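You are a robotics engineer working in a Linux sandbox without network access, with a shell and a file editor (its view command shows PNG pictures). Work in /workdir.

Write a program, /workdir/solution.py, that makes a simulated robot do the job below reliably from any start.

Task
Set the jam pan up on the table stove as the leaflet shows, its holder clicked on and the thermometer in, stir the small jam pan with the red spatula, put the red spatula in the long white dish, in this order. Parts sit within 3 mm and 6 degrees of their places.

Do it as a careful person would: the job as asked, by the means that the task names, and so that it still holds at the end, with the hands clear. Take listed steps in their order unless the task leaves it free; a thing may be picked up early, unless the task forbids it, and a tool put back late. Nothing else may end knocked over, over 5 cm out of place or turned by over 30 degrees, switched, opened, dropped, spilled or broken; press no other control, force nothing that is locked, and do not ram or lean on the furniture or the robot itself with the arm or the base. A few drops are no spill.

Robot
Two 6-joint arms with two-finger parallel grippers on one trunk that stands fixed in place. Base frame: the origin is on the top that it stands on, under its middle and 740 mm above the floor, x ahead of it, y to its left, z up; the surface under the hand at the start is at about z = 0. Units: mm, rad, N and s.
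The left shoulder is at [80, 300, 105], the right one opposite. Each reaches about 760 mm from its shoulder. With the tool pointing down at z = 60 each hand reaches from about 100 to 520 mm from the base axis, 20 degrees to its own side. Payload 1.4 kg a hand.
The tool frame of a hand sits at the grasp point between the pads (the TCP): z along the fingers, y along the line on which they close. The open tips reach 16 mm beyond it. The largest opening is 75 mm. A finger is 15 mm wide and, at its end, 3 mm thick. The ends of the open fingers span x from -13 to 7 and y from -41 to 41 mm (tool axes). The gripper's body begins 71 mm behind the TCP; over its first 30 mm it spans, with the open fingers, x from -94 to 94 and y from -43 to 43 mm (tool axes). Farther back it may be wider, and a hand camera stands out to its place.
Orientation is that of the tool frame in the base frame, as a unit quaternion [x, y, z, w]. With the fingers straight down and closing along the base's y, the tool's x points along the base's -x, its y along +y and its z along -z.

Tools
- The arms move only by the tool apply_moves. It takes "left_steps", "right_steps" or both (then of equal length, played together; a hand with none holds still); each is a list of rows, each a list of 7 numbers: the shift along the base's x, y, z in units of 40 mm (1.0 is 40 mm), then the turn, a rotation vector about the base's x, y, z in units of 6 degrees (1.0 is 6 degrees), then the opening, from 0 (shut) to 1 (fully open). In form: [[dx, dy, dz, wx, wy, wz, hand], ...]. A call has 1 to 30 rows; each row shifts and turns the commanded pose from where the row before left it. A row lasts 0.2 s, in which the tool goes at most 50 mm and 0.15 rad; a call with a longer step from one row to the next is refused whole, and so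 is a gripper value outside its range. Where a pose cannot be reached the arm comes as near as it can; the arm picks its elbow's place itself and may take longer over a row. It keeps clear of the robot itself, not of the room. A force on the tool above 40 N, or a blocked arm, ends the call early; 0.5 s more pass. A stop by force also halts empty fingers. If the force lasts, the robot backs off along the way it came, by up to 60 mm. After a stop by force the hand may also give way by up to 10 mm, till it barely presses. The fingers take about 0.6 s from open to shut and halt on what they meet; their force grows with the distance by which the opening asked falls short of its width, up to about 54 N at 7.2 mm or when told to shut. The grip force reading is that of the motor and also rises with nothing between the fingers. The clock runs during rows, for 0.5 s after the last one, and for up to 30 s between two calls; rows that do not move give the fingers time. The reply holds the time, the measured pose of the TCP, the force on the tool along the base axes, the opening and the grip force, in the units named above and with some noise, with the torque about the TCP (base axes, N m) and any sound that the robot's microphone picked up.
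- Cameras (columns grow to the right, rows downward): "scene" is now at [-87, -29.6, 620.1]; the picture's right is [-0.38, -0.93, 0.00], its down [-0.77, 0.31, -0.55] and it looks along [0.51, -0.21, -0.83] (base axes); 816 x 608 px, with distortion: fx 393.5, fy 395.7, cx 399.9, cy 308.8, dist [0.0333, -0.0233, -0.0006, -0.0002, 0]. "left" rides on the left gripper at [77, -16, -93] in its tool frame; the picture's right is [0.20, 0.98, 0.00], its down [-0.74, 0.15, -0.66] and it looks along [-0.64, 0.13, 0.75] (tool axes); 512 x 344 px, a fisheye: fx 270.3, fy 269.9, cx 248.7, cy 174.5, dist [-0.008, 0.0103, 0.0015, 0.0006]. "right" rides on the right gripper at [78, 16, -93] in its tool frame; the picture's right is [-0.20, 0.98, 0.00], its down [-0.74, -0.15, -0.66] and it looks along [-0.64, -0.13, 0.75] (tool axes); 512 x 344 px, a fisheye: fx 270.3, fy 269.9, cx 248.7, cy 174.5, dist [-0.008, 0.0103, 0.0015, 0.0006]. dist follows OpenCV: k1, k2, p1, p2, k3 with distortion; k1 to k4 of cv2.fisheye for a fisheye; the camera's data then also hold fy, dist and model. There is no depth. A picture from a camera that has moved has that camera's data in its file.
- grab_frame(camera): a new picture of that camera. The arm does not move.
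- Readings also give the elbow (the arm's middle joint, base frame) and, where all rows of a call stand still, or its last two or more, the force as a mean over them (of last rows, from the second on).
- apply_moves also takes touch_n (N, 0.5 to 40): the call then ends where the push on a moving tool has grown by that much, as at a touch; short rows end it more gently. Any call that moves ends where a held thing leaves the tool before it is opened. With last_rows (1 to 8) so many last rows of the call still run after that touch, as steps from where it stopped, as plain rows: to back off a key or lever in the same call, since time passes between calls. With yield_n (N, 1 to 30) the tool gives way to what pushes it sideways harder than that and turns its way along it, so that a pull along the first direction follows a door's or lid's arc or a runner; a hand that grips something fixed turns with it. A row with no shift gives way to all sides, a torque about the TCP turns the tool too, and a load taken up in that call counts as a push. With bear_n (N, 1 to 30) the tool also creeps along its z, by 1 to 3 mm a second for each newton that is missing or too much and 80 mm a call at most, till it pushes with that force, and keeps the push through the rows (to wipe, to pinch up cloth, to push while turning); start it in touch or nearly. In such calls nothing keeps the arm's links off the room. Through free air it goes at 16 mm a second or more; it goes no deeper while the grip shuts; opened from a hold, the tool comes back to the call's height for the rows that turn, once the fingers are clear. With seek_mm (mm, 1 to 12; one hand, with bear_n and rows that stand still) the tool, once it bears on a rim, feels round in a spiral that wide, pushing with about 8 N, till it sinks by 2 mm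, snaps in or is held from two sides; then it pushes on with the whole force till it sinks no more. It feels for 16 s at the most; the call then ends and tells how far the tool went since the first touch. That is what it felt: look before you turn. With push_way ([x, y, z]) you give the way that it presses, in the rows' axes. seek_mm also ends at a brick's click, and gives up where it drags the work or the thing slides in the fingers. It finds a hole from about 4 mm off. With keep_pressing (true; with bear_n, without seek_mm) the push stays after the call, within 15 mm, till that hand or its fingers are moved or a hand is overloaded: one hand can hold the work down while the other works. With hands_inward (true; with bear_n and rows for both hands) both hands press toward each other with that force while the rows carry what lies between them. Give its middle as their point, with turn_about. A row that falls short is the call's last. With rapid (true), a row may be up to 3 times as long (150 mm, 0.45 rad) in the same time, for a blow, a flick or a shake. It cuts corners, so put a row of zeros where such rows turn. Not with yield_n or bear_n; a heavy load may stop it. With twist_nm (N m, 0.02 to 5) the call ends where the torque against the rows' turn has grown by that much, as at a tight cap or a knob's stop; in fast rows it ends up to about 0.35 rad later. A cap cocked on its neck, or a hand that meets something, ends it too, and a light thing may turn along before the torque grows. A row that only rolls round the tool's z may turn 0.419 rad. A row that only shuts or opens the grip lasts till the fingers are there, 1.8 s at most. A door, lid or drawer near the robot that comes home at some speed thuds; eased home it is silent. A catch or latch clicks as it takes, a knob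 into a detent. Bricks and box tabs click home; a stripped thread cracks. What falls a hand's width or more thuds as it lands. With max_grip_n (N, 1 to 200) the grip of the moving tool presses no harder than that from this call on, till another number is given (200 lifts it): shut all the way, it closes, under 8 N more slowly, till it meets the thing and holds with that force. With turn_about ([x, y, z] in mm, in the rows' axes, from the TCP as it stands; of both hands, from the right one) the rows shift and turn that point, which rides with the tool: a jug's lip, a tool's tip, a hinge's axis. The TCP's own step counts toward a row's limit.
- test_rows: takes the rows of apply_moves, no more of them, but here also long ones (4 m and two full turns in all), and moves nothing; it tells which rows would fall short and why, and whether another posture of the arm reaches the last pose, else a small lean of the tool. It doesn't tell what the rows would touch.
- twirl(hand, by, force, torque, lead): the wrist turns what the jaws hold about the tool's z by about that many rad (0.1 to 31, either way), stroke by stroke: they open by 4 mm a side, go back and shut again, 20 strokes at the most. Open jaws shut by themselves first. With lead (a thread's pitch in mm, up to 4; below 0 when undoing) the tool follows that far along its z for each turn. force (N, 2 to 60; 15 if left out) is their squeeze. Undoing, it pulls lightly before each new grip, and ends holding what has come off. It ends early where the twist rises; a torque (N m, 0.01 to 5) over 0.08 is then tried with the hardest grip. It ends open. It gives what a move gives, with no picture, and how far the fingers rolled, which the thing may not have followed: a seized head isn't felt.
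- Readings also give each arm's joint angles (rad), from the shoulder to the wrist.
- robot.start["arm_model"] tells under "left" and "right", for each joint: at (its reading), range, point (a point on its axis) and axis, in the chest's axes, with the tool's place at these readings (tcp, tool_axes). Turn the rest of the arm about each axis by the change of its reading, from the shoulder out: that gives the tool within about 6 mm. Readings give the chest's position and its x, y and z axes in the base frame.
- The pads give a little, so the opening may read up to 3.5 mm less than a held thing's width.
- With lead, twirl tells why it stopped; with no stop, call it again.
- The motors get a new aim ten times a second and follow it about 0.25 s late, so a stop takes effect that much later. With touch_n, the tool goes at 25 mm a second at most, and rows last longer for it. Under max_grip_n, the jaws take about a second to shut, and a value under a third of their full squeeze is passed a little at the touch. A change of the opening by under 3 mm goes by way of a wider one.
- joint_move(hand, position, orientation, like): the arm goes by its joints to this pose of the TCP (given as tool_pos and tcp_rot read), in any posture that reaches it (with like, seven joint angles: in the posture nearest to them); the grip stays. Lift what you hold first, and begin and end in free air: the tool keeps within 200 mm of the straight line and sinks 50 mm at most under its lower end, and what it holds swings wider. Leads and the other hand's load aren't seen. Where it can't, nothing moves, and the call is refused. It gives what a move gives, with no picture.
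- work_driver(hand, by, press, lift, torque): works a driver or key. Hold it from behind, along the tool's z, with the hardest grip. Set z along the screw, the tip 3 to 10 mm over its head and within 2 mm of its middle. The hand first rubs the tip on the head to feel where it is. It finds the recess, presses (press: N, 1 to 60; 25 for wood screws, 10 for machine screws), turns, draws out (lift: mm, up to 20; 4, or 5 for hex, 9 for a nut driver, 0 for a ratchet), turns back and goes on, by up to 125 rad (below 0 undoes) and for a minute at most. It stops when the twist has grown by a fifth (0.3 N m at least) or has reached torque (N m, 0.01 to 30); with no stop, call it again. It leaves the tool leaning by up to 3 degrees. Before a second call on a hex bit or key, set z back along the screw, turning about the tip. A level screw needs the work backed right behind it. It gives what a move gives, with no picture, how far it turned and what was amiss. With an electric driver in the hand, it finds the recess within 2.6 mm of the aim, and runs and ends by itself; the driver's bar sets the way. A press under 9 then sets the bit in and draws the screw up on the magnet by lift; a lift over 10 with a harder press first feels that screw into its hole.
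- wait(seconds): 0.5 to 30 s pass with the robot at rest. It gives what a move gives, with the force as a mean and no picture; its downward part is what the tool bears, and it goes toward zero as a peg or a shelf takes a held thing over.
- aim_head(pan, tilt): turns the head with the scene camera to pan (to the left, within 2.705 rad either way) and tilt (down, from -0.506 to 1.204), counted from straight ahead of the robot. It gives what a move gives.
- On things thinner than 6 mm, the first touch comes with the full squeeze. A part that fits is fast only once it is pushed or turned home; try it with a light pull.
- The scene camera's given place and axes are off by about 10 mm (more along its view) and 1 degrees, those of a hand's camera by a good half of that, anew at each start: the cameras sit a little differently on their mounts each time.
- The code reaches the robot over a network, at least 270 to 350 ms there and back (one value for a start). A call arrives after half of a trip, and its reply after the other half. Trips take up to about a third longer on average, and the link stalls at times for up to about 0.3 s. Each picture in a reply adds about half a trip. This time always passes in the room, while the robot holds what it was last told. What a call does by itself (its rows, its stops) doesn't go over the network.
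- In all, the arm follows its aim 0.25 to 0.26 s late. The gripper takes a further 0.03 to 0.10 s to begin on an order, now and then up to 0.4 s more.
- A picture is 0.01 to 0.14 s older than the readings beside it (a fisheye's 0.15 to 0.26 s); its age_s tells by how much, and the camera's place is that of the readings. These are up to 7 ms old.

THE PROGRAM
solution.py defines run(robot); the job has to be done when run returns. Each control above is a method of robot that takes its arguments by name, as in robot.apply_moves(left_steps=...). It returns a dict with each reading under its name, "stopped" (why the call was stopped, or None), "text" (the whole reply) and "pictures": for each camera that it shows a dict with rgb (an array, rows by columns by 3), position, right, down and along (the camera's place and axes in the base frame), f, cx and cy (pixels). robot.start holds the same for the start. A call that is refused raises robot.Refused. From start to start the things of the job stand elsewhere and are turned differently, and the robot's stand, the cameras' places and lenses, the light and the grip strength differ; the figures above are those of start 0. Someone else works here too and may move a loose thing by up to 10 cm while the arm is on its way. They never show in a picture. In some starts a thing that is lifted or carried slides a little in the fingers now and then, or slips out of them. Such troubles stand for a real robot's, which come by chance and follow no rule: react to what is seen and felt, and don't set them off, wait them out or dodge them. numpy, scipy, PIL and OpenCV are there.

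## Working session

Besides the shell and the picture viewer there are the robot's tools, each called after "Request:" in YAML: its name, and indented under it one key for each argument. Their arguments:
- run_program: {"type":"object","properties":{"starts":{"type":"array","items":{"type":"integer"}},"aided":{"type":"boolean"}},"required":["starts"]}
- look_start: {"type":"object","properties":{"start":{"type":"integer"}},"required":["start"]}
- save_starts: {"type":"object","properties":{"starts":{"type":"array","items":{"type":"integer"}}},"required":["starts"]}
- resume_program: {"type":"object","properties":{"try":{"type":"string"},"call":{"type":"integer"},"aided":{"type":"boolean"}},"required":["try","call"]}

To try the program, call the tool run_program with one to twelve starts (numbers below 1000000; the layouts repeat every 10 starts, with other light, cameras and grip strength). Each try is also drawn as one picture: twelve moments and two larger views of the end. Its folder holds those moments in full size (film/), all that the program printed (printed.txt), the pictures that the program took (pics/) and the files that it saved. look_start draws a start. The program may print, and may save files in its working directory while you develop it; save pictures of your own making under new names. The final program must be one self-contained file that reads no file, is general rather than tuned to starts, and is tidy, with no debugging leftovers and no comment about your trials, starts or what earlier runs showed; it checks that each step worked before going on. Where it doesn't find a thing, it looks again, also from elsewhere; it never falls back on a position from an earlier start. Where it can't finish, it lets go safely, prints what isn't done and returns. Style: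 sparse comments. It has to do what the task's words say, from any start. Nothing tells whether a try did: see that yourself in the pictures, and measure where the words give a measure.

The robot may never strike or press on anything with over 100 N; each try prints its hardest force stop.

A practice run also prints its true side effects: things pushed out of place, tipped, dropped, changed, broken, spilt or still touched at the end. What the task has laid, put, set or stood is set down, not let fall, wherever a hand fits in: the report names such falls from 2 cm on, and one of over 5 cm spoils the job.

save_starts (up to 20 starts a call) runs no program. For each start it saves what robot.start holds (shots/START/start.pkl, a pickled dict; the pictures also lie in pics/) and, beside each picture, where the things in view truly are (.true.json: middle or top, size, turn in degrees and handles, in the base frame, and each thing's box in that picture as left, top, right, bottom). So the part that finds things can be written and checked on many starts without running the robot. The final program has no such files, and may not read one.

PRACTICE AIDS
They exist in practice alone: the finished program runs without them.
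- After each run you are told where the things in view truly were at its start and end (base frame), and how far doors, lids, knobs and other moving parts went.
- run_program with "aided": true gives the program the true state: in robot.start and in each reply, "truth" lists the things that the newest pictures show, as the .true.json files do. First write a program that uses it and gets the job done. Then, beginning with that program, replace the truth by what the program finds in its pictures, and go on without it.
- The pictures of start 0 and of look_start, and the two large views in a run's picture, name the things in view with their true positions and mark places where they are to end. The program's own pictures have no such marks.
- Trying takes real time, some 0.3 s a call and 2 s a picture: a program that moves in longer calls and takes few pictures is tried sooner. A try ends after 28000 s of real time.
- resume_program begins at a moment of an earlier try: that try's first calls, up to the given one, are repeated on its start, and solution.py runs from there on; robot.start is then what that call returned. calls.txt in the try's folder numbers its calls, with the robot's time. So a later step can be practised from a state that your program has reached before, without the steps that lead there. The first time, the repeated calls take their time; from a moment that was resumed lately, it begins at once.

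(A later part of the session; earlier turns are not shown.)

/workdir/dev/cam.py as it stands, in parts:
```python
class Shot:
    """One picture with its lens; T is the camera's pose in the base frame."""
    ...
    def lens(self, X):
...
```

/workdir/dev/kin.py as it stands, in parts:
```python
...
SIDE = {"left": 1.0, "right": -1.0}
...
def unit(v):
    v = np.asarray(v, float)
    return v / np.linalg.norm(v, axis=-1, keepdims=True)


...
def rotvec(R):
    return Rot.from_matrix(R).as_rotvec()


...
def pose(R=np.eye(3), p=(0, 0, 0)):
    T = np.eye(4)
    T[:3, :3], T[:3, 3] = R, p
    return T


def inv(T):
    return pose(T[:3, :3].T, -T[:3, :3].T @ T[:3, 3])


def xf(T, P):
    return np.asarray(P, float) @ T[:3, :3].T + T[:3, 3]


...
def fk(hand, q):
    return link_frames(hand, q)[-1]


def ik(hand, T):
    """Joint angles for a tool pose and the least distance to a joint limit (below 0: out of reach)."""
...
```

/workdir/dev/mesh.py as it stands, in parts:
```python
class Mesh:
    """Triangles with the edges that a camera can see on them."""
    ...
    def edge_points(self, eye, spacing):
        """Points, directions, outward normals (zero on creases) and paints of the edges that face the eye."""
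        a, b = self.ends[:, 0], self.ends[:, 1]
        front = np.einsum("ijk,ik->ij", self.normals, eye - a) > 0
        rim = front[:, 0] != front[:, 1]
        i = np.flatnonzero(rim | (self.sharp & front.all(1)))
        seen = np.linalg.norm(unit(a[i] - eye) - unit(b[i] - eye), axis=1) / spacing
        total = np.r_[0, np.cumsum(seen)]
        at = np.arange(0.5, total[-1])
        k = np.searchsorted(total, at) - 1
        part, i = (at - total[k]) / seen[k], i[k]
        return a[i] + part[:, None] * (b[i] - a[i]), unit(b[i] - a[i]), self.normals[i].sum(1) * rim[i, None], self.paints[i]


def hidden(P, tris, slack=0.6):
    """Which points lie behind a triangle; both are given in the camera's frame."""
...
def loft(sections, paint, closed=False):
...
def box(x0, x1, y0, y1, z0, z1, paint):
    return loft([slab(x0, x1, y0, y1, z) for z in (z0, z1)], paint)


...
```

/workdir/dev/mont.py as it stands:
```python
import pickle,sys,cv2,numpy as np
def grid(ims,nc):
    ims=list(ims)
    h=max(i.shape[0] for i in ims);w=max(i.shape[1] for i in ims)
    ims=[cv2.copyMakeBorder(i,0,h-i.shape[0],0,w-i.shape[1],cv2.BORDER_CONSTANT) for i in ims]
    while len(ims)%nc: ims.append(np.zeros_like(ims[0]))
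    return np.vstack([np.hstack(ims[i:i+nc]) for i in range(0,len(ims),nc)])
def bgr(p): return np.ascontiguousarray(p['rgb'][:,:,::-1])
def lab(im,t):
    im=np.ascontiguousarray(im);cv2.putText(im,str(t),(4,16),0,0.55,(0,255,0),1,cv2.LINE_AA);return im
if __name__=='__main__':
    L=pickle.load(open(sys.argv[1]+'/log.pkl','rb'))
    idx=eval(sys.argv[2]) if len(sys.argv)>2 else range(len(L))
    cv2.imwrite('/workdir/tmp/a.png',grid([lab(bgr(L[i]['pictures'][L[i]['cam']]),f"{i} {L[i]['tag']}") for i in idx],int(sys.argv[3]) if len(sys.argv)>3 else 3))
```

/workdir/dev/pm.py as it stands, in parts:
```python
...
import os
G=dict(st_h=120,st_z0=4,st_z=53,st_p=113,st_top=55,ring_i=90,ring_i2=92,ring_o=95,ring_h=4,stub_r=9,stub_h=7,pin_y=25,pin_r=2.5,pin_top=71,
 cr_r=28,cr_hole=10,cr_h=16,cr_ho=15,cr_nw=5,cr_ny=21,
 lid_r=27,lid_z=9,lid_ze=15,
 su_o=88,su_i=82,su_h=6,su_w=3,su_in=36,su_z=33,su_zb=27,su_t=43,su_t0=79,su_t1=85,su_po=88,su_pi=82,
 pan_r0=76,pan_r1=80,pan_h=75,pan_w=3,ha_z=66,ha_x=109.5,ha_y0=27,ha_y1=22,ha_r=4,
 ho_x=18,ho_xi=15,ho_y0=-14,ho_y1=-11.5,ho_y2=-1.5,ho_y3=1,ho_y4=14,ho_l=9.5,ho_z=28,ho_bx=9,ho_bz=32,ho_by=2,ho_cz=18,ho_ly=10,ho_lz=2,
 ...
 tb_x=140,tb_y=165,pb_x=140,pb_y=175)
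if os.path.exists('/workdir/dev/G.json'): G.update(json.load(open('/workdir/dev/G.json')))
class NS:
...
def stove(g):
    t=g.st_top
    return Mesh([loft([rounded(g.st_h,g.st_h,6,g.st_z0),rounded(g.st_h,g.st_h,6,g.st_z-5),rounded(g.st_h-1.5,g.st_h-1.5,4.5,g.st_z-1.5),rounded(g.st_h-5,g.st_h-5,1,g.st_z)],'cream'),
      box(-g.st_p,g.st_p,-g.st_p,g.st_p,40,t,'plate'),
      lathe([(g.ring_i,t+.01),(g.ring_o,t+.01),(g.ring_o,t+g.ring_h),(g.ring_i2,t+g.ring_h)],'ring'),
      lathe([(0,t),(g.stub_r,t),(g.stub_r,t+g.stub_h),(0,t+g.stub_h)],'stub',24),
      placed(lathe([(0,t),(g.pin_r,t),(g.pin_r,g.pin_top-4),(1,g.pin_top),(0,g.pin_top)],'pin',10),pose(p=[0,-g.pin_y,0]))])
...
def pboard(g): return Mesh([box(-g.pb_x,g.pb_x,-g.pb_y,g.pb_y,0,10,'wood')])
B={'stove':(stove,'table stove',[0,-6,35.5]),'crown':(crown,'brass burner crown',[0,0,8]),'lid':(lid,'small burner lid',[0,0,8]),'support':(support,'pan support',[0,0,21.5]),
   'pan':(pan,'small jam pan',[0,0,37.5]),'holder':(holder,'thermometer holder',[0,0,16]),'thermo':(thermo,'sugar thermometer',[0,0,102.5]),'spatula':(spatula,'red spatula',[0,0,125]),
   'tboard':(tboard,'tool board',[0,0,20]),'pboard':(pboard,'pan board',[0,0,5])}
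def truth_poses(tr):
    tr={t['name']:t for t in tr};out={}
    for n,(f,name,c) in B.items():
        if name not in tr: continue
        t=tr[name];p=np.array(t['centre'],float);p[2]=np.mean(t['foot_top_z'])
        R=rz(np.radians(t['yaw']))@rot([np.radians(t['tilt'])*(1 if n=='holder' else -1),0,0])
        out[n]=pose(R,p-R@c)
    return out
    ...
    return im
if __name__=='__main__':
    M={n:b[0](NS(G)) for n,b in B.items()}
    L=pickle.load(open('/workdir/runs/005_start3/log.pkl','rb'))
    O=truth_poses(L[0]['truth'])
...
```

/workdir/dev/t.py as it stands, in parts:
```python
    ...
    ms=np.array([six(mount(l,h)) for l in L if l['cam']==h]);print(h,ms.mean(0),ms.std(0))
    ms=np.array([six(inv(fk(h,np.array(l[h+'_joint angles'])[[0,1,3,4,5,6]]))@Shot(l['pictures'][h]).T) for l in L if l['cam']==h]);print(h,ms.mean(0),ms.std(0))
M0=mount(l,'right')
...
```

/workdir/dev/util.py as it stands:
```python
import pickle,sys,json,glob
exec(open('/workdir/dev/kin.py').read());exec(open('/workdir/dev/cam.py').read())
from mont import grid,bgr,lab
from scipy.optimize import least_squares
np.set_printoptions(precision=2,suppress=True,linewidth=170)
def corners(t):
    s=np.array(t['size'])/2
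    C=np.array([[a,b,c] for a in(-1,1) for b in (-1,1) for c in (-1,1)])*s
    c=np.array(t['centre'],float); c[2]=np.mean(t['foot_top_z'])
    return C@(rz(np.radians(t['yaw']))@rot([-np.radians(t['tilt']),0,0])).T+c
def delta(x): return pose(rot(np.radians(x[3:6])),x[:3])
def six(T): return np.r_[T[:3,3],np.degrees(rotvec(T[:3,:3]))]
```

```bash
cd /workdir/dev && cat >> pm.py <<'EOF'

for k,v in dict(f_x=6.5,f_xb=-5,f_z=15.5,f_t=2.9,f_kx=6.5,f_ky=7.7,f_kz=-13,f_sx=3,f_sy=27,f_sz=-50,f_bx=-45,f_y=0.0,f_y2=0.0).items(): G.setdefault(k,v)
def finger(g,s):
    back=lambda z:g.f_xb+(g.f_bx-g.f_xb)*(g.f_z-z)/(g.f_z+38)
    yi=lambda z:g.f_y+(g.f_y2-g.f_y)*(g.f_z-z)/(g.f_z+38)
    sec=lambda x,y,z:[(g.f_x,s*yi(z),z),(x,s*y,z),(back(z)+2,s*y*.6,z),(back(z),s*yi(z),z)]
    return Mesh([loft([sec(g.f_x,g.f_t,g.f_z),sec(g.f_kx,g.f_ky,g.f_kz),sec(g.f_sx,g.f_sy,g.f_sz),sec(g.f_sx,g.f_sy,-75)],'black')])
B['fa']=(lambda g:finger(g,1),None,None);B['fb']=(lambda g:finger(g,-1),None,None)
BODY=Mesh([box(-80,14,-75,75,-130,-58,'none')])
MOUNT={'left':delta([77.5,-16,-93.2,-34.34,-28.04,74.67]),'right':delta([77.5,16,-93.2,-29.51,-36.3,96.8])}
def fingers(op): return {'fa':pose(p=[0,op/2,0]),'fb':pose(p=[0,-op/2,0])}
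def labim(sh):
    if not hasattr(sh,'lab'): sh.lab=cv2.GaussianBlur(cv2.cvtColor(sh.rgb.astype(np.float32)/255,cv2.COLOR_RGB2Lab),(0,0),0.6).astype(np.float16)
    return sh.lab.astype(np.float32)
def samples(sh,C,M,names,px=4,extra=None,mask=None):
    "C: poses in the camera frame"
    out={}
    tris={m:xf(C[m],M[m].tris) for m in C}
    if extra is not None: tris['x']=extra
    H,W=sh.rgb.shape[:2]
    for n in names:
        T=C[n]
        P,D,N,pa=M[n].edge_points(inv(T)[:3,3],px/sh.f[0])
        X=xf(T,P);uv=sh.lens(X)
        k=np.flatnonzero((X[:,2]>20)&(uv>4).all(1)&(uv<[W-5,H-5]).all(1)&((np.linalg.norm(uv-sh.c,axis=1)<280)|(not sh.fisheye)))
        if mask is not None: k=k[~mask[uv[k,1].astype(int),uv[k,0].astype(int)]]
        for m in tris: k=k[~hidden(X[k],tris[m])]
        if len(k)<3: continue
        X=X[k];uv=uv[k]
        Jp=np.stack([(sh.lens(X+e*.01)-uv)/.01 for e in np.eye(3)],-1)
        t=unit(np.einsum('ijk,ik->ij',Jp,D[k]@T[:3,:3].T));nn=np.c_[-t[:,1],t[:,0]]
        g=np.einsum('ij,ijk->ik',nn,Jp)
        s=np.where(np.sum(g*(N[k]@T[:3,:3].T),1)<0,-1,1)[:,None]
        out[n]=dict(P=P[k],X=X,uv=uv,n=nn*s,g=g*s,paint=pa[k],rim=np.abs(N[k]).sum(1)>0,D=D[k])
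    return out
def profile(sh,uv,n,S):
    s=np.arange(-S-1,S+1.01,.5);t=np.c_[n[:,1],-n[:,0]];im=labim(sh)
    V=0
    for o in (-1.2,0,1.2):
        m=(uv[:,None]+s[None,:,None]*n[:,None]+o*t[:,None]).astype(np.float32)
        V=V+cv2.remap(im,m[...,0],m[...,1],cv2.INTER_CUBIC,borderMode=cv2.BORDER_REPLICATE)/3
    return (V[:,4:]+V[:,3:-1]-V[:,1:-3]-V[:,:-4])/3
def peaks(R,S,sig,thr=1.0):
    s=np.arange(-S,S+.01,.5)
    ok=(R[:,1:-1]>=R[:,:-2])&(R[:,1:-1]>R[:,2:])&(R[:,1:-1]>thr)
    sc=ok*np.sqrt(np.abs(R[:,1:-1]))*np.exp(-.5*(s[1:-1]/sig)**2)
    j=sc.argmax(1)+1;i=np.arange(len(R))
    a,b,c=R[i,j-1],R[i,j],R[i,j+1]
    return s[j]+.25*(a-c)/np.minimum(a-2*b+c,-1e-6)*(sc.max(1)>0),b*(sc.max(1)>0)
from scipy.ndimage import gaussian_filter1d,maximum_filter1d
def cem(R,S,J,sd,rng,n=1500,its=7):
    R=R/(R+3)
    mu=np.zeros(J.shape[1]);Lc=np.diag(sd);i=np.arange(len(R))[:,None]
    for it in range(its):
        spread=np.sqrt(np.mean(np.sum((J@Lc)**2,1)))
        w=max(spread*.5,.5)
        Rs=gaussian_filter1d(maximum_filter1d(R,int(w)*2+1,axis=1),w,axis=1);Rs[:,[0,-1]]=Rs.mean(1)[:,None]
        x=mu[:,None]+Lc@rng.normal(size=(len(mu),n))
        sc=Rs[i,np.clip(np.rint((J@x+S)*2).astype(int),0,R.shape[1]-1)].mean(0)-.001*((x/sd[:,None])**2).sum(0)
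        e=x[:,np.argsort(-sc)[:n//25]];mu=e.mean(1);Lc=np.linalg.cholesky(np.cov(e)*1.2+1e-8*np.eye(len(mu)))
    return mu,sc.max()
def cat(S,k): return np.concatenate([s[k] for s in S.values()])
def Jcam(X,g): return -np.c_[g,np.cross(X,g)*np.pi/180]
def dgeom(name,M,P,free):
    "derivative of edge points wrt geometry parameters"
    from scipy.spatial import cKDTree
    a,b=M.ends[:,0],M.ends[:,1]
    if not hasattr(M,'dd'):
        M.dd={};ns=NS(G);B[name][0](ns)
        for k in ns.used&set(free):
            m2=B[name][0](NS({**G,k:G[k]+.02}));tree=cKDTree(m2.corners)
            M.dd[k]=(m2.corners[tree.query(M.ends)[1]]-M.ends)/.02
        ln=np.linalg.norm(b-a,axis=1);nn=np.ceil(ln/.3).astype(int)
        M.ei=np.repeat(np.arange(len(a)),nn);M.ef=np.concatenate([(np.arange(n)+.5)/n for n in nn])
        M.tree=cKDTree(a[M.ei]+M.ef[:,None]*(b-a)[M.ei])
    j=M.tree.query(P)[1];i,f=M.ei[j],M.ef[j][:,None]
    return {k:d[i,0]*(1-f)+d[i,1]*f for k,d in M.dd.items()}
def saveG(): json.dump({k:round(float(v),2) for k,v in G.items()},open('/workdir/dev/G.json','w'))
EOF
cat > ffit.py <<'EOF'
from pm import *
groups={}
for st in range(20):
    s=pickle.load(open(f'/workdir/shots/{st}/start.pkl','rb'))
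    for h in SIDE: groups[st,h]=[(Shot(s['pictures'][h]),75.05)]
for st in (1,3,15):
    L=pickle.load(open(f'/workdir/runs/005_start{st}/log.pkl','rb'))
    for h in SIDE: groups[st,h]+=[(Shot(l['pictures'][h]),l[h+'_opening']) for l in L if l['cam']==h][:14]
X={k:MOUNT[k[1]].copy() for k in groups}
rng=np.random.default_rng(0)
def get(sh,op,T,M):
    C={n:inv(T)@F for n,F in fingers(op).items()}
    S=samples(sh,C,M,C,3,xf(inv(T),BODY.tris))
    for n,s in S.items():
        k=s['rim']&(s['P'][:,2]>-44)&((np.abs(s['P'][:,1])>1.5)|(op>10))
        S[n]={a:b[k] for a,b in s.items()}
    return S,C
M={n:B[n][0](NS(G)) for n in ('fa','fb')}
for k,g in groups.items():
    sh,op=g[0]
    for sd,Sr in (([4,4,8,.5,.5,.5],45),([2,2,3,.3,.3,.3],20),([1,1,1,.2,.2,.2],10)):
        S,C=get(sh,op,X[k],M)
        d=profile(sh,cat(S,'uv'),cat(S,'n'),Sr);R=np.linalg.norm(d,axis=2)*(d[...,0]>0)
        x,sc=cem(R,Sr,Jcam(cat(S,'X'),cat(S,'g')),np.array(sd),rng,800,6);X[k]=X[k]@delta(x)
free=[k for k in G if k.startswith('f_')];G0=dict(G);keys=list(groups)
for it in range(8):
    M={n:B[n][0](NS(G)) for n in ('fa','fb')}
    N=len(free)+6*len(keys);H=np.zeros((N,N));b=np.zeros(N);rms={}
    for i,k in enumerate(keys):
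        o=len(free)+6*i;idx=np.r_[np.arange(len(free)),o+np.arange(6)];rr=[]
        for sh,op in groups[k]:
            S,C=get(sh,op,X[k],M)
            for n,s in S.items():
                d=profile(sh,s['uv'],s['n'],6);r,st=peaks(np.linalg.norm(d,axis=2)*(d[...,0]>0),6,3 if it<4 else 1.5,2)
                dg=dgeom(n,M[n],s['P'],free);gl=s['g']@C[n][:3,:3]
                J=np.c_[np.array([np.sum(gl*dg[f],1) for f in free]).T,Jcam(s['X'],s['g'])]
                w=(st>0)/(1+(r/(2 if it<3 else .5))**2)/len(groups[k])**.5
                H[np.ix_(idx,idx)]+=J.T@(J*w[:,None]);b[idx]+=J.T@(w*r);rr.append(r[st>0])
        rms[k]=np.median(np.abs(np.concatenate(rr)))
        w=1/np.array([3,3,7,.5,.5,.5])**2;j=o+np.arange(6);H[j,j]+=w;b[j]-=w*six(inv(MOUNT[k[1]])@X[k])
    j=np.arange(len(free));H[j,j]+=.1
    x=np.linalg.solve(H,b)
    for f,v in zip(free,x):G[f]+=v
    for i,k in enumerate(keys): X[k]=X[k]@delta(x[len(free)+6*i:][:6])
print({f:round(float(G[f]),2) for f in free})
E=np.array([six(inv(MOUNT[k[1]])@X[k]) for k in keys])
for k,e in list(zip(keys,E))[:12]: print(k,e,round(rms[k],2))
print(E.mean(0),E.std(0),np.abs(E).max(0),np.array(list(rms.values())))
saveG();pickle.dump(X,open('mounts.pkl','wb'))
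EOF
time python3 ffit.py
```

```text
{'f_x': 6.97, 'f_xb': -5.82, 'f_z': 14.83, 'f_t': 2.69, 'f_kx': 6.85, 'f_ky': 7.53, 'f_kz': -11.82, 'f_sx': 6.9, 'f_sy': 24.74, 'f_sz': -53.28, 'f_bx': -52.7, 'f_y': -0.08, 'f_y2': 2.28}
(0, 'left') [ 1.58 -9.46 -7.85  0.17  0.26  0.04] 0.23
(0, 'right') [-0.8   5.17  7.9   0.02  0.   -0.18] 0.09
(1, 'left') [-2.62  3.54  1.74 -0.32 -0.38  0.01] 0.14
(1, 'right') [ -3.16   0.68 -14.35  -0.74   0.43  -0.43] 0.14
(2, 'left') [ 1.58 -1.49  8.52  0.22  0.23  0.37] 0.11
(2, 'right') [ 0.73 -0.87 -7.72  0.32  0.16 -0.22] 0.11
(3, 'left') [-5.42 -1.22 -7.44 -0.21  0.02  0.35] 0.12
(3, 'right') [-1.44 -2.39 12.85 -0.03 -0.1   0.04] 0.15
(4, 'left') [-0.17  2.44  6.71  0.33 -0.17 -0.4 ] 0.18
(4, 'right') [ -3.03   6.25 -13.07  -0.2    0.03  -0.35] 0.1
(5, 'left') [-0.96  0.14 -1.5  -0.44  0.02 -0.4 ] 0.15
(5, 'right') [-2.88  5.06 -0.2   0.06 -0.09  0.07] 0.07
[ 0.08 -0.05 -0.34  0.    0.14  0.05] [3.38 3.19 6.57 0.33 0.23 0.3 ] [ 9.27  9.46 14.35  0.93  0.62  0.49] [0.23 0.09 0.14 0.14 0.11 0.11 0.12 0.15 0.18 0.1  0.15 0.07 0.12 0.12 0.1  0.12 0.1  0.14 0.16 0.09 0.15 0.1  0.11 0.08 0.12 0.1  0.13 0.1  0.17 0.09 0.17 0.17 0.18
 0.12 0.08 0.12 0.09 0.14 0.11 0.14]
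real	0m10.128s
user	0m9.833s
sys	0m0.479s
```

```bash
cd /workdir/dev && cat > bun.py <<'EOF'
from pm import *
import time
MX=pickle.load(open('mounts.pkl','rb'))
RUNS={'002_start1':1,'003_start1':1,'005_start1':1,'005_start3':3,'005_start15':15}
def load():
    V=[];O={}
    for r,st in RUNS.items():
        L=pickle.load(open(f'/workdir/runs/{r}/log.pkl','rb'))
        O.setdefault(st,truth_poses(L[0]['truth']))
        for i,l in enumerate(L):
            h=l['cam']
            if h=='scene' or l['tag'] in('finger','leaf',''): continue
            sh=Shot(l['pictures'][h]);sh.h=h;sh.st=st;sh.id=(r,i);sh.op=l[h+'_opening'];sh.read=sh.T@inv(MOUNT[h]);sh.T=sh.read@MX[st,h]
            sh.q=np.array(l[h+'_joint angles'])[[0,1,3,4,5,6]];sh.force=np.r_[l[h+'_force'],l[h+'_torque']]
            V.append(sh)
    return V,O
def models(): return {n:b[0](NS(G)) for n,b in B.items()}
def gmask(sh,M):
    if not hasattr(sh,'mask'):
        m=np.zeros(sh.rgb.shape[:2],np.uint8);Ti=inv(MX[sh.st,sh.h])
        for tr in [xf(Ti@F,M[n].tris) for n,F in fingers(sh.op).items()]+[xf(Ti,BODY.tris)]:
            u=np.linspace(0,1,8)[:,None]
            for t in tr: cv2.fillPoly(m,[sh.lens(np.concatenate([t[i]*(1-u)+t[(i+1)%3]*u for i in range(3)])).astype(np.int32)],1)
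        sh.mask=cv2.dilate(m,np.ones((9,9),np.uint8))>0
    return sh.mask
def get(sh,O,M,px=4):
    C={n:inv(sh.T)@T for n,T in O[sh.st].items()}
    C={n:T for n,T in C.items() if np.linalg.norm(T[:3,3])<700}
    S=samples(sh,C,M,C,px,mask=gmask(sh,M))
    for n,s in list(S.items()):
        k=np.ones(len(s['P']),bool)
        if n in('stove','tboard','pboard'): k=s['P'][:,2]>9
        if n=='stove': k&=(s['paint']!='plate')|(s['P'][:,2]>G['st_top']-.1)
        S[n]={a:b[k] for a,b in s.items()}
        if not k.any(): del S[n]
    return S,C
def align(sh,O,M,rng,stages):
    for sd,Sr in stages:
        S,C=get(sh,O,M,7)
        R=np.linalg.norm(profile(sh,cat(S,'uv'),cat(S,'n'),Sr),axis=2)
        x,sc=cem(R,Sr,Jcam(cat(S,'X'),cat(S,'g')),np.array(sd),rng,1500,7);sh.T=sh.T@delta(x)
    return sc
def bundle(V,O,O0,free,its,sig=2,Gp=None):
    okeys=[(st,n) for st in O for n in O[st]]
    for it in range(its):
        M=models();nf=len(free);N=nf+6*len(okeys)+6*len(V);H=np.zeros((N,N));b=np.zeros(N);stat={}
        for i,sh in enumerate(V):
            o=nf+6*len(okeys)+6*i;S,C=get(sh,O,M);rr=[]
            for n,s in S.items():
                r,st=peaks(np.linalg.norm(profile(sh,s['uv'],s['n'],6),axis=2),6,sig,.8)
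                dg=dgeom(n,M[n],s['P'],free);gl=s['g']@C[n][:3,:3]
                J=np.column_stack([np.sum(gl*d,1) for d in dg.values()]+[-Jcam(s['P'],gl),Jcam(s['X'],s['g'])])
                idx=np.r_[[free.index(k) for k in dg],nf+6*okeys.index((sh.st,n))+np.arange(6),o+np.arange(6)].astype(int)
                w=st/(st+2)/(1+(r/(sig*.4))**2)*getattr(sh,'w',1)
                H[np.ix_(idx,idx)]+=J.T@(J*w[:,None]);b[idx]+=J.T@(w*r);rr.append(r[st>0]);stat.setdefault(n,[]).append(r[st>0])
            sh.med=np.median(np.abs(np.concatenate(rr)));j=o+np.arange(6);H[j,j]+=.01;sh.H=H[np.ix_(j,j)].copy()
        for i,(st,n) in enumerate(okeys):
            w=1/np.array([.3,.3,.1,.01,.01,.3] if n not in('holder','thermo','spatula') else [.3,.3,.3,.3,.3,.3])**2*4
            if n=='crown': w[:2]=.3
            j=nf+6*i+np.arange(6);H[j,j]+=w;b[j]-=w*six(inv(O0[st][n])@O[st][n])
        j=np.arange(nf);H[j,j]+=2
        x=np.linalg.solve(H,b)
        for f,v in zip(free,x):G[f]+=v
        for i,(st,n) in enumerate(okeys): O[st][n]=O[st][n]@delta(x[nf+6*i:][:6])
        for i,sh in enumerate(V): sh.T=sh.T@delta(x[nf+6*len(okeys)+6*i:][:6])
    print({n:round(float(np.median(np.abs(np.concatenate(r)))),2) for n,r in stat.items()})
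def store(V,O): pickle.dump(({sh.id:(sh.T,getattr(sh,'med',0),getattr(sh,'H',0)) for sh in V},O),open('bun.pkl','wb'))
def restore():
    V,O0=load();P,O=pickle.load(open('bun.pkl','rb'))
    for sh in V:
        if sh.id in P: sh.T,sh.med,sh.H=P[sh.id]
    return V,{**O0,**O},O0
if __name__=='__main__':
    V,O=load();O0={k:dict(v) for k,v in O.items()};M=models();rng=np.random.default_rng(0)
    for sh in V: align(sh,O,M,rng,[([5,5,5,2,2,2],45),([3,3,3,1,1,1],20)])
    bundle(V,O,O0,[],2,3)
    print(np.array([sh.med for sh in V]));store(V,O)
    free=[k for k in G if k[:2] not in('f_','sp','th','ho') and k not in('st_z0',)]
    bundle(V,O,O0,free,5,2.5)
    print(np.array([sh.med for sh in V]));print({f:round(float(G[f]),1) for f in free});store(V,O);saveG()
EOF
export OMP_NUM_THREADS=1; time python3 bun.py
```

```text
{'stove': 0.84, 'crown': 0.73, 'lid': 0.42, 'holder': 0.5, 'thermo': 0.71, 'spatula': 0.68, 'tboard': 0.34, 'pboard': 0.49, 'support': 0.86, 'pan': 0.7}
[0.75 0.67 0.66 0.42 0.64 0.44 0.54 0.54 0.69 0.36 0.32 0.5  0.81 0.86 0.77 0.78 0.64 1.12 0.76 0.84 0.41 0.57 0.39 0.82 0.57 0.49 0.46 0.87 0.87 0.71 0.68 0.81 0.83
 0.59 0.6  0.67 0.79 0.79 0.66 0.69 0.55 0.72 0.65 0.66 0.78 0.84 0.82 0.88 0.74 0.76 0.84 0.73 0.65 0.75 0.58 0.59 0.66 0.6  0.57 0.44 0.78 0.55 0.52 0.48 0.9  0.77
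 0.84 0.79 0.83 0.84 0.74 0.74 0.8  0.66 0.68 0.93 0.76 0.84 0.73 0.82 0.76 0.68 0.87 0.73 0.75 0.83 0.86 0.79 0.69 0.63 0.76 0.74 0.85 0.65 0.82 0.94 0.6  0.8  0.67
 0.64 0.58 0.72 0.67 0.64 0.75 0.77 0.75 0.56 0.93 0.95 0.72 0.65 0.71 0.7  0.71 0.65 0.72 0.73 0.78 0.69 0.48 0.81 0.65 0.49 0.35 0.59 0.64 0.87 0.45 0.88 0.84 0.57
 0.75 0.79 0.87 0.94 0.68 0.66 0.56 0.9  0.64 0.52 0.87 0.56 0.58 0.79 0.38 0.47 0.68 0.54 0.94 0.71 0.79 0.7  0.88 0.67 0.91 0.71 0.78 0.59 0.87 0.65 0.81 0.68 0.74
 0.41 0.64 0.75 0.82 0.85 0.68 0.86 0.81 0.56 0.74 0.75 0.66 0.71 0.75 0.87 0.99 0.56 0.65 0.93 0.65 0.69 0.95 0.71 0.86 0.6  0.92 0.62 0.55 0.77 0.77 0.78 0.72 0.85
 0.56 0.91 0.96 0.88 0.93 1.   0.61 0.75 0.72 0.61]
{'stove': 0.47, 'crown': 0.32, 'lid': 0.21, 'holder': 0.47, 'thermo': 0.65, 'spatula': 0.57, 'tboard': 0.24, 'pboard': 0.36, 'support': 0.41, 'pan': 0.49}
[0.43 0.43 0.54 0.31 0.45 0.38 0.36 0.4  0.48 0.35 0.25 0.4  0.33 0.41 0.4  0.53 0.59 0.56 0.56 0.45 0.56 0.4  0.42 0.72 0.51 0.37 0.4  0.52 0.32 0.69 0.65 0.35 0.55
 0.38 0.46 0.4  0.41 0.39 0.37 0.28 0.3  0.48 0.34 0.24 0.34 0.32 0.44 0.44 0.78 0.46 0.4  0.4  0.47 0.32 0.43 0.29 0.51 0.39 0.37 0.33 0.61 0.36 0.39 0.42 0.44 0.41
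 0.44 0.44 0.46 0.47 0.52 0.4  0.55 0.43 0.39 0.48 0.55 0.45 0.41 0.4  0.41 0.47 0.43 0.42 0.4  0.42 0.47 0.59 0.3  0.32 0.49 0.58 0.44 0.43 0.34 0.39 0.39 0.4  0.39
 0.35 0.43 0.34 0.39 0.32 0.33 0.33 0.39 0.28 0.56 0.39 0.32 0.34 0.44 0.4  0.35 0.25 0.54 0.43 0.41 0.33 0.31 0.55 0.4  0.34 0.25 0.29 0.29 0.39 0.33 0.49 0.57 0.33
 0.55 0.5  0.47 0.54 0.43 0.33 0.3  0.47 0.31 0.32 0.46 0.36 0.31 0.72 0.29 0.24 0.49 0.45 0.44 0.33 0.37 0.39 0.39 0.42 0.52 0.47 0.37 0.39 0.43 0.46 0.54 0.34 0.45
 0.28 0.41 0.36 0.55 0.36 0.34 0.38 0.4  0.37 0.41 0.61 0.32 0.52 0.46 0.48 0.6  0.47 0.45 0.57 0.39 0.59 0.54 0.51 0.46 0.41 0.68 0.44 0.32 0.56 0.49 0.51 0.56 0.57
 0.48 0.53 0.58 0.59 0.48 0.59 0.42 0.43 0.62 0.39]
{'st_h': 120.4, 'st_z': 52.4, 'st_p': 111.2, 'st_top': 55.9, 'ring_i': 91.0, 'ring_i2': 92.0, 'ring_o': 92.4, 'ring_h': 3.8, 'stub_r': 8.5, 'stub_h': 9.5, 'pin_y': 24.9, 'pin_r': 2.2, 'pin_top': 72.8, 'cr_r': 28.8, 'cr_hole': 10.5, 'cr_h': 16.6, 'cr_ho': 16.4, 'cr_nw': 5.9, 'cr_ny': 20.2, 'lid_r': 26.4, 'lid_z': 6.4, 'lid_ze': 14.8, 'su_o': 88.3, 'su_i': 81.1, 'su_h': 7.6, 'su_w': 3.0, 'su_in': 36.5, 'su_z': 34.9, 'su_zb': 29.1, 'su_t': 42.9, 'su_t0': 79.9, 'su_t1': 85.8, 'su_po': 86.7, 'su_pi': 82.7, 'pan_r0': 76.1, 'pan_r1': 78.2, 'pan_h': 75.3, 'pan_w': 3.0, 'ha_z': 67.1, 'ha_x': 106.4, 'ha_y0': 27.9, 'ha_y1': 23.6, 'ha_r': 4.2, 'tb_x': 139.6, 'tb_y': 164.7, 'pb_x': 139.5, 'pb_y': 174.6}
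real	1m19.584s
user	1m18.986s
sys	0m0.779s
```

```bash
cd /workdir/dev && cat > ov.py <<'EOF'
from bun import *
def closeups(V,O,M,name,P,rad,n,size=380,show=True,skip=0,px=9):
    c=[]
    for sh in V:
        X=xf(inv(sh.T)@O[sh.st][name],P);uv=sh.lens(X);r=rad*270/np.linalg.norm(X)
        if X[2]>0 and (uv>r*.6).all() and (uv<np.array([512,344])-r*.6).all() and gmask(sh,M)[int(uv[1]-r*.5):int(uv[1]+r*.5),int(uv[0]-r*.5):int(uv[0]+r*.5)].mean()<.1:
            c.append((-r,uv,sh,unit((inv(O[sh.st][name])@sh.T)[:3,3]-P)))
    c.sort(key=lambda a:a[0]);out=[];dirs=[]
    for r,uv,sh,d in c:
        if any(d@e>.95 for e in dirs): continue
        dirs.append(d)
        if len(dirs)<=skip: continue
        k=size/(-2*r);A=np.array([[-k,0,size/2+k*uv[0]],[0,-k,size/2+k*uv[1]]])
        im=cv2.warpAffine((255*(sh.rgb[:,:,::-1]/255.)**.7).astype(np.uint8),A,(size,size),flags=cv2.INTER_CUBIC)
        if show:
            for u in get(sh,O,M,px/k)[0][name]['uv']: cv2.circle(im,tuple(((A[:,:2]@u+A[:,2])*16).astype(int)),10,(0,255,0),-1,cv2.LINE_AA,4)
        out.append(lab(im,f'{sh.id[0][2]}.{sh.st}.{sh.id[1]} x{k:.1f}'))
        if len(out)==n: break
    return out
if __name__=='__main__':
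    V,O,O0=restore();M=models();out=[]
    for a in eval(sys.argv[1]): out+=closeups(V,O,M,*a)
    cv2.imwrite('/workdir/tmp/a.png',grid(out,4))
EOF
python3 ov.py "[('stove',[0,-10,60],25,2),('stove',[85,85,55],45,2),('stove',[-85,-85,55],45,2),('pan',[85,0,60],42,2),('pan',[-85,0,60],42,2),('pan',[0,-70,35],55,2)]"
```

```text
(no output)
```

View /workdir/tmp/a.png

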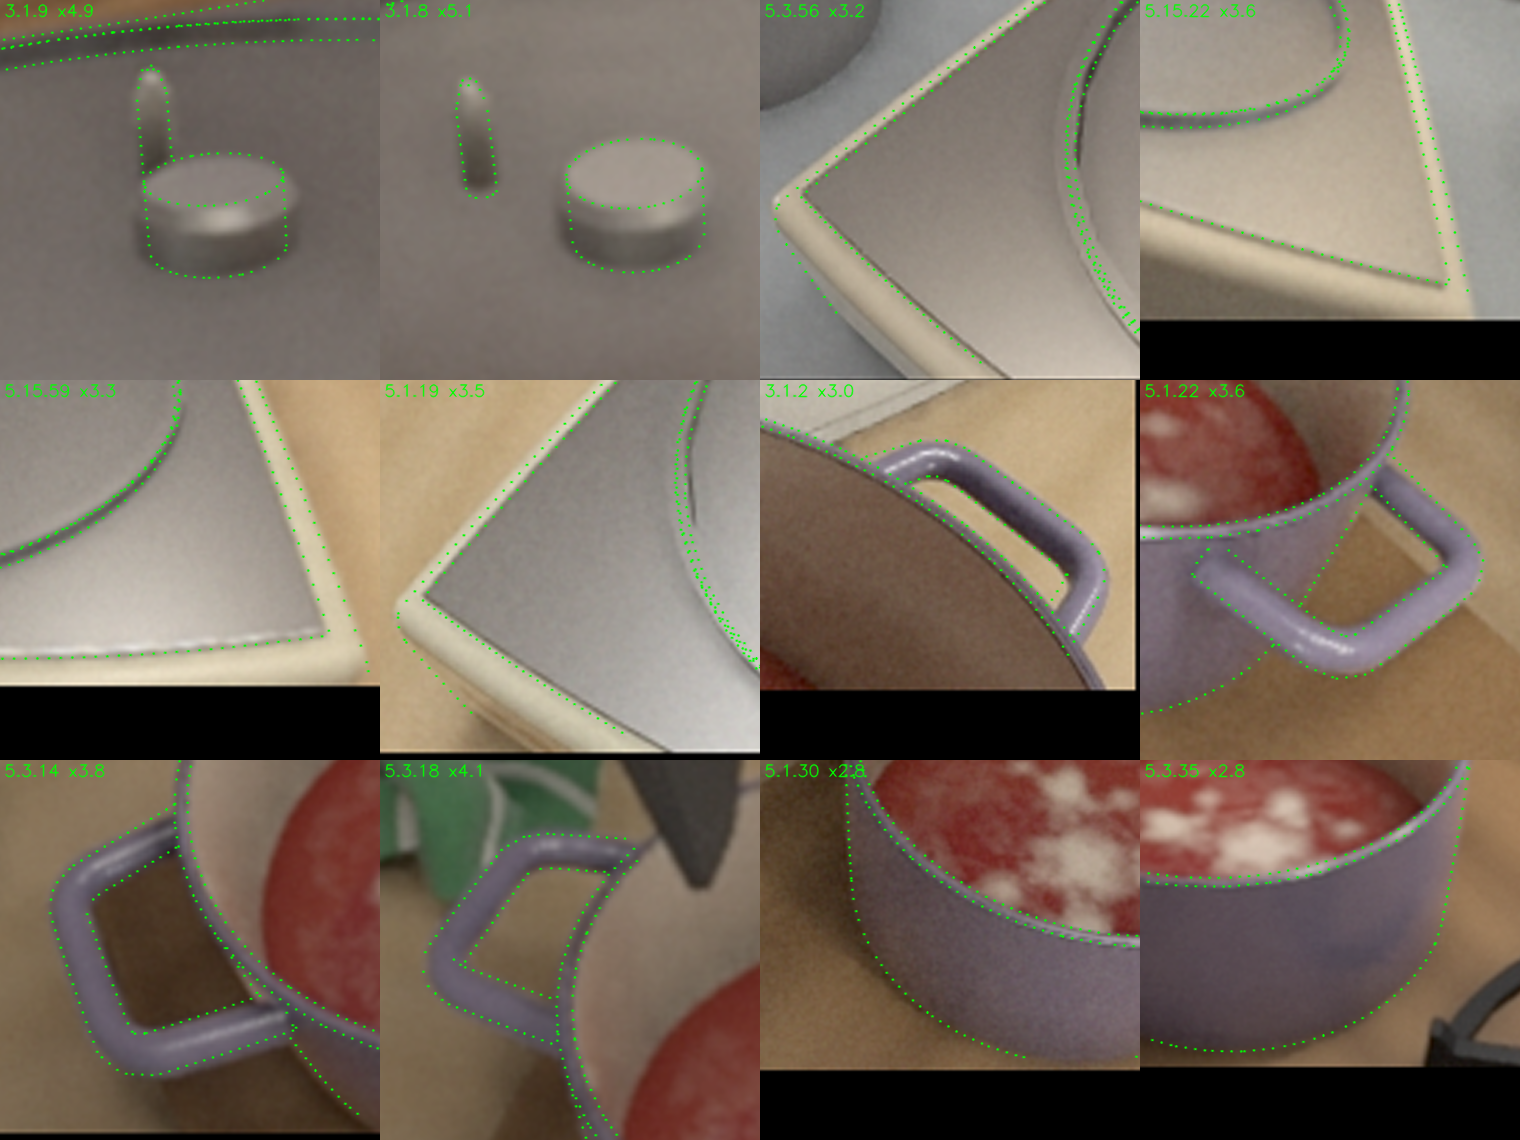

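```bash
cd /workdir/dev && export OMP_NUM_THREADS=1 && python3 - <<'EOF'
import re,json
s=open('pm.py').read()
s=s.replace("(g.stub_r,t+g.stub_h),(0,t+g.stub_h)]","(g.stub_r,t+g.stub_h-2.6),(g.stub_r2,t+g.stub_h),(0,t+g.stub_h)]").replace("stub_r=9,","stub_r=9,stub_r2=8,")
s=s.replace("[0,0,37.5]","[0,2.5,37.5]").replace("[0,0,8]),'lid'","[0,1,8]),'lid'")
open('pm.py','w').write(s)
G=json.load(open('G.json'));G.update(ring_i=90,ring_i2=92,ring_o=96,ring_h=4,stub_r=9.8,stub_r2=8.3);json.dump(G,open('G.json','w'))
s=open('bun.py').read()
s=s.replace("if n=='crown': w[:2]=.3","if n in('crown','pan'): w[:2]=.3\n            if n in('holder',): w[3]=.3")
open('bun.py','w').write(s)
EOF
cat > t.py <<'EOF'
from bun import *
V,O,O0=restore()
free=[k for k in G if k[:2] not in('f_',) and k not in('st_z0',)]
bundle(V,O,O0,free,5,2)
print({f:round(float(G[f]),1) for f in free});store(V,O);saveG()
for n in O[1]: print(n,[six(inv(O0[st][n])@O[st][n]).round(1).tolist() for st in O])
EOF
python3 t.py
cat > err.py <<'EOF'
from bun import *
V,O,O0=restore()
D=[(sh.st,sh.h,sh.id,sh.read,sh.T@inv(MX[sh.st,sh.h]),sh.H,sh.med,MX[sh.st,sh.h],sh.force,sh.q) for sh in V]
pickle.dump(D,open('err.pkl','wb'))
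for st in (1,3,15):
  for h in SIDE:
    d=[x for x in D if x[0]==st and x[1]==h]
    E=np.array([six(inv(x[3])@x[4]) for x in d]);W=np.array([np.r_[x[4][:3,3]-x[3][:3,3],np.degrees(rotvec(x[4][:3,:3]@x[3][:3,:3].T))] for x in d])
    print(st,h,len(d),'tool',E.mean(0),E.std(0),'world',W.mean(0),W.std(0))
    Q=[ik(h,x[3])[0] for x in d]
    def res(p): return np.array([six(inv(fk(h,q+np.radians(p[:6]))@delta(p[6:12]))@x[4]) for q,x in zip(Q,d)])
    r=least_squares(lambda p:np.r_[(res(p)/[1,1,1,.25,.25,.25]).ravel(),p[6:]/3],np.zeros(12),loss='soft_l1')
    print('   ',r.x,'res',1.48*np.median(np.abs(res(r.x)),0))
EOF
python3 err.py
```

```text
{'stove': 0.53, 'crown': 0.31, 'lid': 0.19, 'holder': 0.34, 'thermo': 0.44, 'spatula': 0.49, 'tboard': 0.22, 'pboard': 0.33, 'support': 0.34, 'pan': 0.47}
{'st_h': 120.4, 'st_z': 52.1, 'st_p': 111.1, 'st_top': 55.8, 'ring_i': 91.0, 'ring_i2': 92.1, 'ring_o': 94.2, 'ring_h': 3.0, 'stub_r': 9.0, 'stub_r2': 8.4, 'stub_h': 9.3, 'pin_y': 24.9, 'pin_r': 2.2, 'pin_top': 72.8, 'cr_r': 28.8, 'cr_hole': 10.5, 'cr_h': 16.6, 'cr_ho': 16.4, 'cr_nw': 5.9, 'cr_ny': 20.2, 'lid_r': 26.3, 'lid_z': 6.3, 'lid_ze': 14.7, 'su_o': 88.0, 'su_i': 80.9, 'su_h': 7.8, 'su_w': 2.8, 'su_in': 36.5, 'su_z': 35.4, 'su_zb': 28.9, 'su_t': 42.9, 'su_t0': 79.9, 'su_t1': 85.2, 'su_po': 86.5, 'su_pi': 82.4, 'pan_r0': 75.4, 'pan_r1': 77.9, 'pan_h': 75.5, 'pan_w': 3.1, 'ha_z': 67.7, 'ha_x': 105.9, 'ha_y0': 29.1, 'ha_y1': 23.6, 'ha_r': 4.2, 'ho_x': 17.9, 'ho_xi': 14.9, 'ho_y0': -14.1, 'ho_y1': -11.3, 'ho_y2': -1.4, 'ho_y3': 1.7, 'ho_y4': 13.6, 'ho_l': 9.1, 'ho_z': 28.3, 'ho_bx': 8.9, 'ho_bz': 32.2, 'ho_by': 2.0, 'ho_cz': 16.8, 'ho_ly': 9.4, 'ho_lz': 2.2, 'th_w': 13.9, 'th_t': 3.1, 'th_hz': 168.5, 'th_hw': 13.8, 'th_ht': 4.4, 'th_tw': 8.4, 'th_tz': 10.8, 'sp_w': 26.4, 'sp_bz':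 79.8, 'sp_hw': 9.2, 'sp_ht': 4.1, 'sp_sz': 58.4, 'sp_nw': 12.3, 'tb_x': 139.5, 'tb_y': 164.6, 'pb_x': 139.2, 'pb_y': 174.5}
stove [[-0.0, 0.3, 0.0, 0.0, 0.0, 0.3], [0.2, 0.1, -0.1, -0.0, 0.0, -0.1], [0.1, -0.0, 0.0, -0.0, 0.0, 0.2]]
crown [[-0.1, 0.6, 0.1, 0.0, 0.0, -0.0], [-0.2, 0.7, 0.1, 0.0, -0.0, 0.0], [-0.0, 1.1, 0.1, 0.0, -0.0, 0.0]]
lid [[0.2, 0.1, -0.0, -0.0, 0.0, 0.0], [0.1, -0.3, 0.0, 0.0, 0.0, -0.0], [-0.1, 0.2, 0.0, -0.0, -0.0, 0.0]]
support [[0.3, -0.2, 0.2, 0.0, 0.0, -0.3], [-0.4, 0.3, 0.3, 0.0, -0.0, 0.1], [-0.6, 0.0, 0.2, 0.0, 0.0, 0.4]]
pan [[-0.6, -0.6, 0.1, -0.0, -0.0, 0.1], [-0.4, -0.4, 0.1, -0.0, -0.0, 0.1], [0.3, -0.7, 0.1, -0.0, -0.0, 0.3]]
holder [[0.2, 0.1, 0.3, 0.0, 0.1, -0.2], [-0.2, -0.2, 0.3, -0.1, -0.1, -0.1], [-0.2, 0.1, 0.2, 0.1, -0.1, 0.0]]
thermo [[-0.1, -0.1, 0.0, -0.1, 0.3, -0.2], [0.1, -0.2, 0.1, -0.0, 0.3, 0.1], [0.3, -0.4, -0.1, -0.0, 0.2, -0.2]]
spatula [[-0.2, -0.1, -0.1, 0.6, 0.1, -0.2], [-0.1, -0.2, 0.1, 0.8, 0.1, -0.1], [-0.1, -0.1, 0.0, 1.0, 0.0, -0.2]]
tboard [[-0.3, 0.3, -0.2, 0.0, -0.0, -0.3], [0.4, 0.2, -0.1, 0.0, -0.0, -0.2], [0.3, -0.0, -0.2, 0.0, -0.0, 0.1]]
pboard [[0.4, -0.1, -0.3, 0.0, 0.0, -0.0], [0.3, -0.2, -0.3, 0.0, 0.0, 0.0], [0.3, -0.1, -0.3, -0.0, 0.0, 0.4]]
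1 left 37 tool [-1.81 -0.59 -1.1  -0.51 -0.42 -1.93] [2.14 1.94 1.17 1.12 0.99 0.4 ] world [-0.77  0.32  1.48 -0.01 -1.17  2.08] [1.59 2.82 1.1  0.7  0.5  0.39]
    [-0.02 -0.95  0.3  -0.43  0.71  2.21 -1.5  -0.19  2.32  0.07  0.27  0.15] res [1.97 2.29 1.29 0.94 0.69 0.24]
1 right 51 tool [-5.45  1.6  -1.42  1.2  -1.78 -1.11] [4.92 3.83 3.06 2.17 1.68 0.85] world [-1.81  5.51  3.18  0.28 -3.56  0.44] [2.   5.32 2.55 0.93 0.45 0.4 ]
    [ 1.91 -2.29  2.87 -3.81  1.63  0.22 -3.31 -0.88 -2.71  0.41  0.15  0.65] res [2.82 2.22 3.8  0.84 0.75 0.32]
3 left 30 tool [0.04 0.78 1.6  1.22 0.13 4.5 ] [2.63 2.04 1.09 0.74 0.75 0.37] world [ 0.15 -1.07 -1.69  0.5   0.3  -4.55] [2.34 2.16 1.14 0.88 1.02 0.34]
    [ 0.05  0.17  0.28  0.36 -1.01 -4.71 -0.58  0.23 -0.46  0.27 -0.05 -0.17] res [1.85 1.4  0.81 0.45 0.59 0.28]
3 right 30 tool [-2.89  4.28 -2.23  0.3  -1.4   0.03] [3.78 2.25 2.13 1.   0.6  0.45] world [-4.    4.55  3.04  1.05 -1.47 -0.25] [1.84 2.09 1.38 0.25 0.43 0.23]
    [ 1.03 -1.77  1.95 -2.05  0.08  1.15 -2.17 -0.1  -3.69  0.01 -0.06  0.08] res [2.41 1.23 3.42 0.38 0.53 0.29]
15 left 30 tool [ 3.59 -1.24  2.73  0.65  1.51 -1.84] [4.52 5.08 2.14 1.75 1.05 1.02] world [ 0.3   2.86 -3.9  -0.2   2.26  1.44] [2.37 5.76 3.22 1.91 0.52 0.42]
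    [-0.98  1.53 -1.44  2.46 -0.47  2.11  0.76 -1.68  1.63  0.38  0.07  1.21] res [2.86 4.1  2.77 0.4  0.51 0.3 ]
15 right 30 tool [-7.17  6.41 -2.65  2.21 -1.95  0.74] [5.53 4.71 3.39 1.22 1.38 0.91] world [-6.78  8.14  4.96  1.46 -2.77 -1.54] [2.74 4.1  1.68 0.9  0.69 0.2 ]
    [ 2.13 -2.03  2.16 -3.57  0.86  3.45 -0.48  0.22 -3.61  0.95  0.05 -0.17] res [3.11 1.63 3.98 0.53 0.69 0.22]
```

```bash
cd /workdir/dev && export OMP_NUM_THREADS=1 && cat > plot.py <<'EOF'
import numpy as np,cv2
from mont import grid
COL=[(0,0,255),(0,160,0),(255,0,0),(0,170,220),(200,0,200),(160,160,0),(0,0,0)]
def scat(series,title='',w=250,h=170,line=False,ylim=None):
    im=np.full((h,w,3),255,np.uint8)
    X=np.concatenate([s[0] for s in series]);Y=np.concatenate([s[1] for s in series])
    x0,x1=X.min(),X.max()+1e-9;y0,y1=ylim or (Y.min(),Y.max()+1e-9)
    f=lambda x,y:(int(8+(w-16)*(x-x0)/(x1-x0)),int(h-16-(h-32)*(y-y0)/(y1-y0)))
    cv2.line(im,f(x0,0),f(x1,0),(200,200,200));cv2.line(im,f(0,y0),f(0,y1),(200,200,200))
    for s,c in zip(series,COL*9):
        p=[f(x,y) for x,y in zip(*s)]
        for u in p: cv2.circle(im,u,2,c,-1)
        if line: cv2.polylines(im,[np.array(p)],False,c)
    cv2.putText(im,f'{title} y[{y0:.1f},{y1:.1f}]',(2,11),0,.4,(0,0,0),1,cv2.LINE_AA);cv2.putText(im,f'x[{x0:.2f},{x1:.2f}]',(2,h-3),0,.4,(0,0,0),1,cv2.LINE_AA);cv2.rectangle(im,(0,0),(w-1,h-1),(0,0,0))
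    return im
EOF
cat > t.py <<'EOF'
from util import *
from plot import *
D=pickle.load(open('err.pkl','rb'));out=[]
for st in (1,3,15):
  for h in SIDE:
    d=[x for x in D if x[0]==st and x[1]==h]
    Q=np.array([ik(h,x[3])[0] for x in d]);E=np.degrees(np.array([ik(h,x[4])[0] for x in d])-Q)
    for j in range(6): out.append(scat([(Q[:,j],E[:,j])],f'{st}{h[0]} j{j+1}',ylim=(-6,6)))
cv2.imwrite('/workdir/tmp/a.png',grid(out,6))
EOF
python3 t.py
```

```text
(no output)
```

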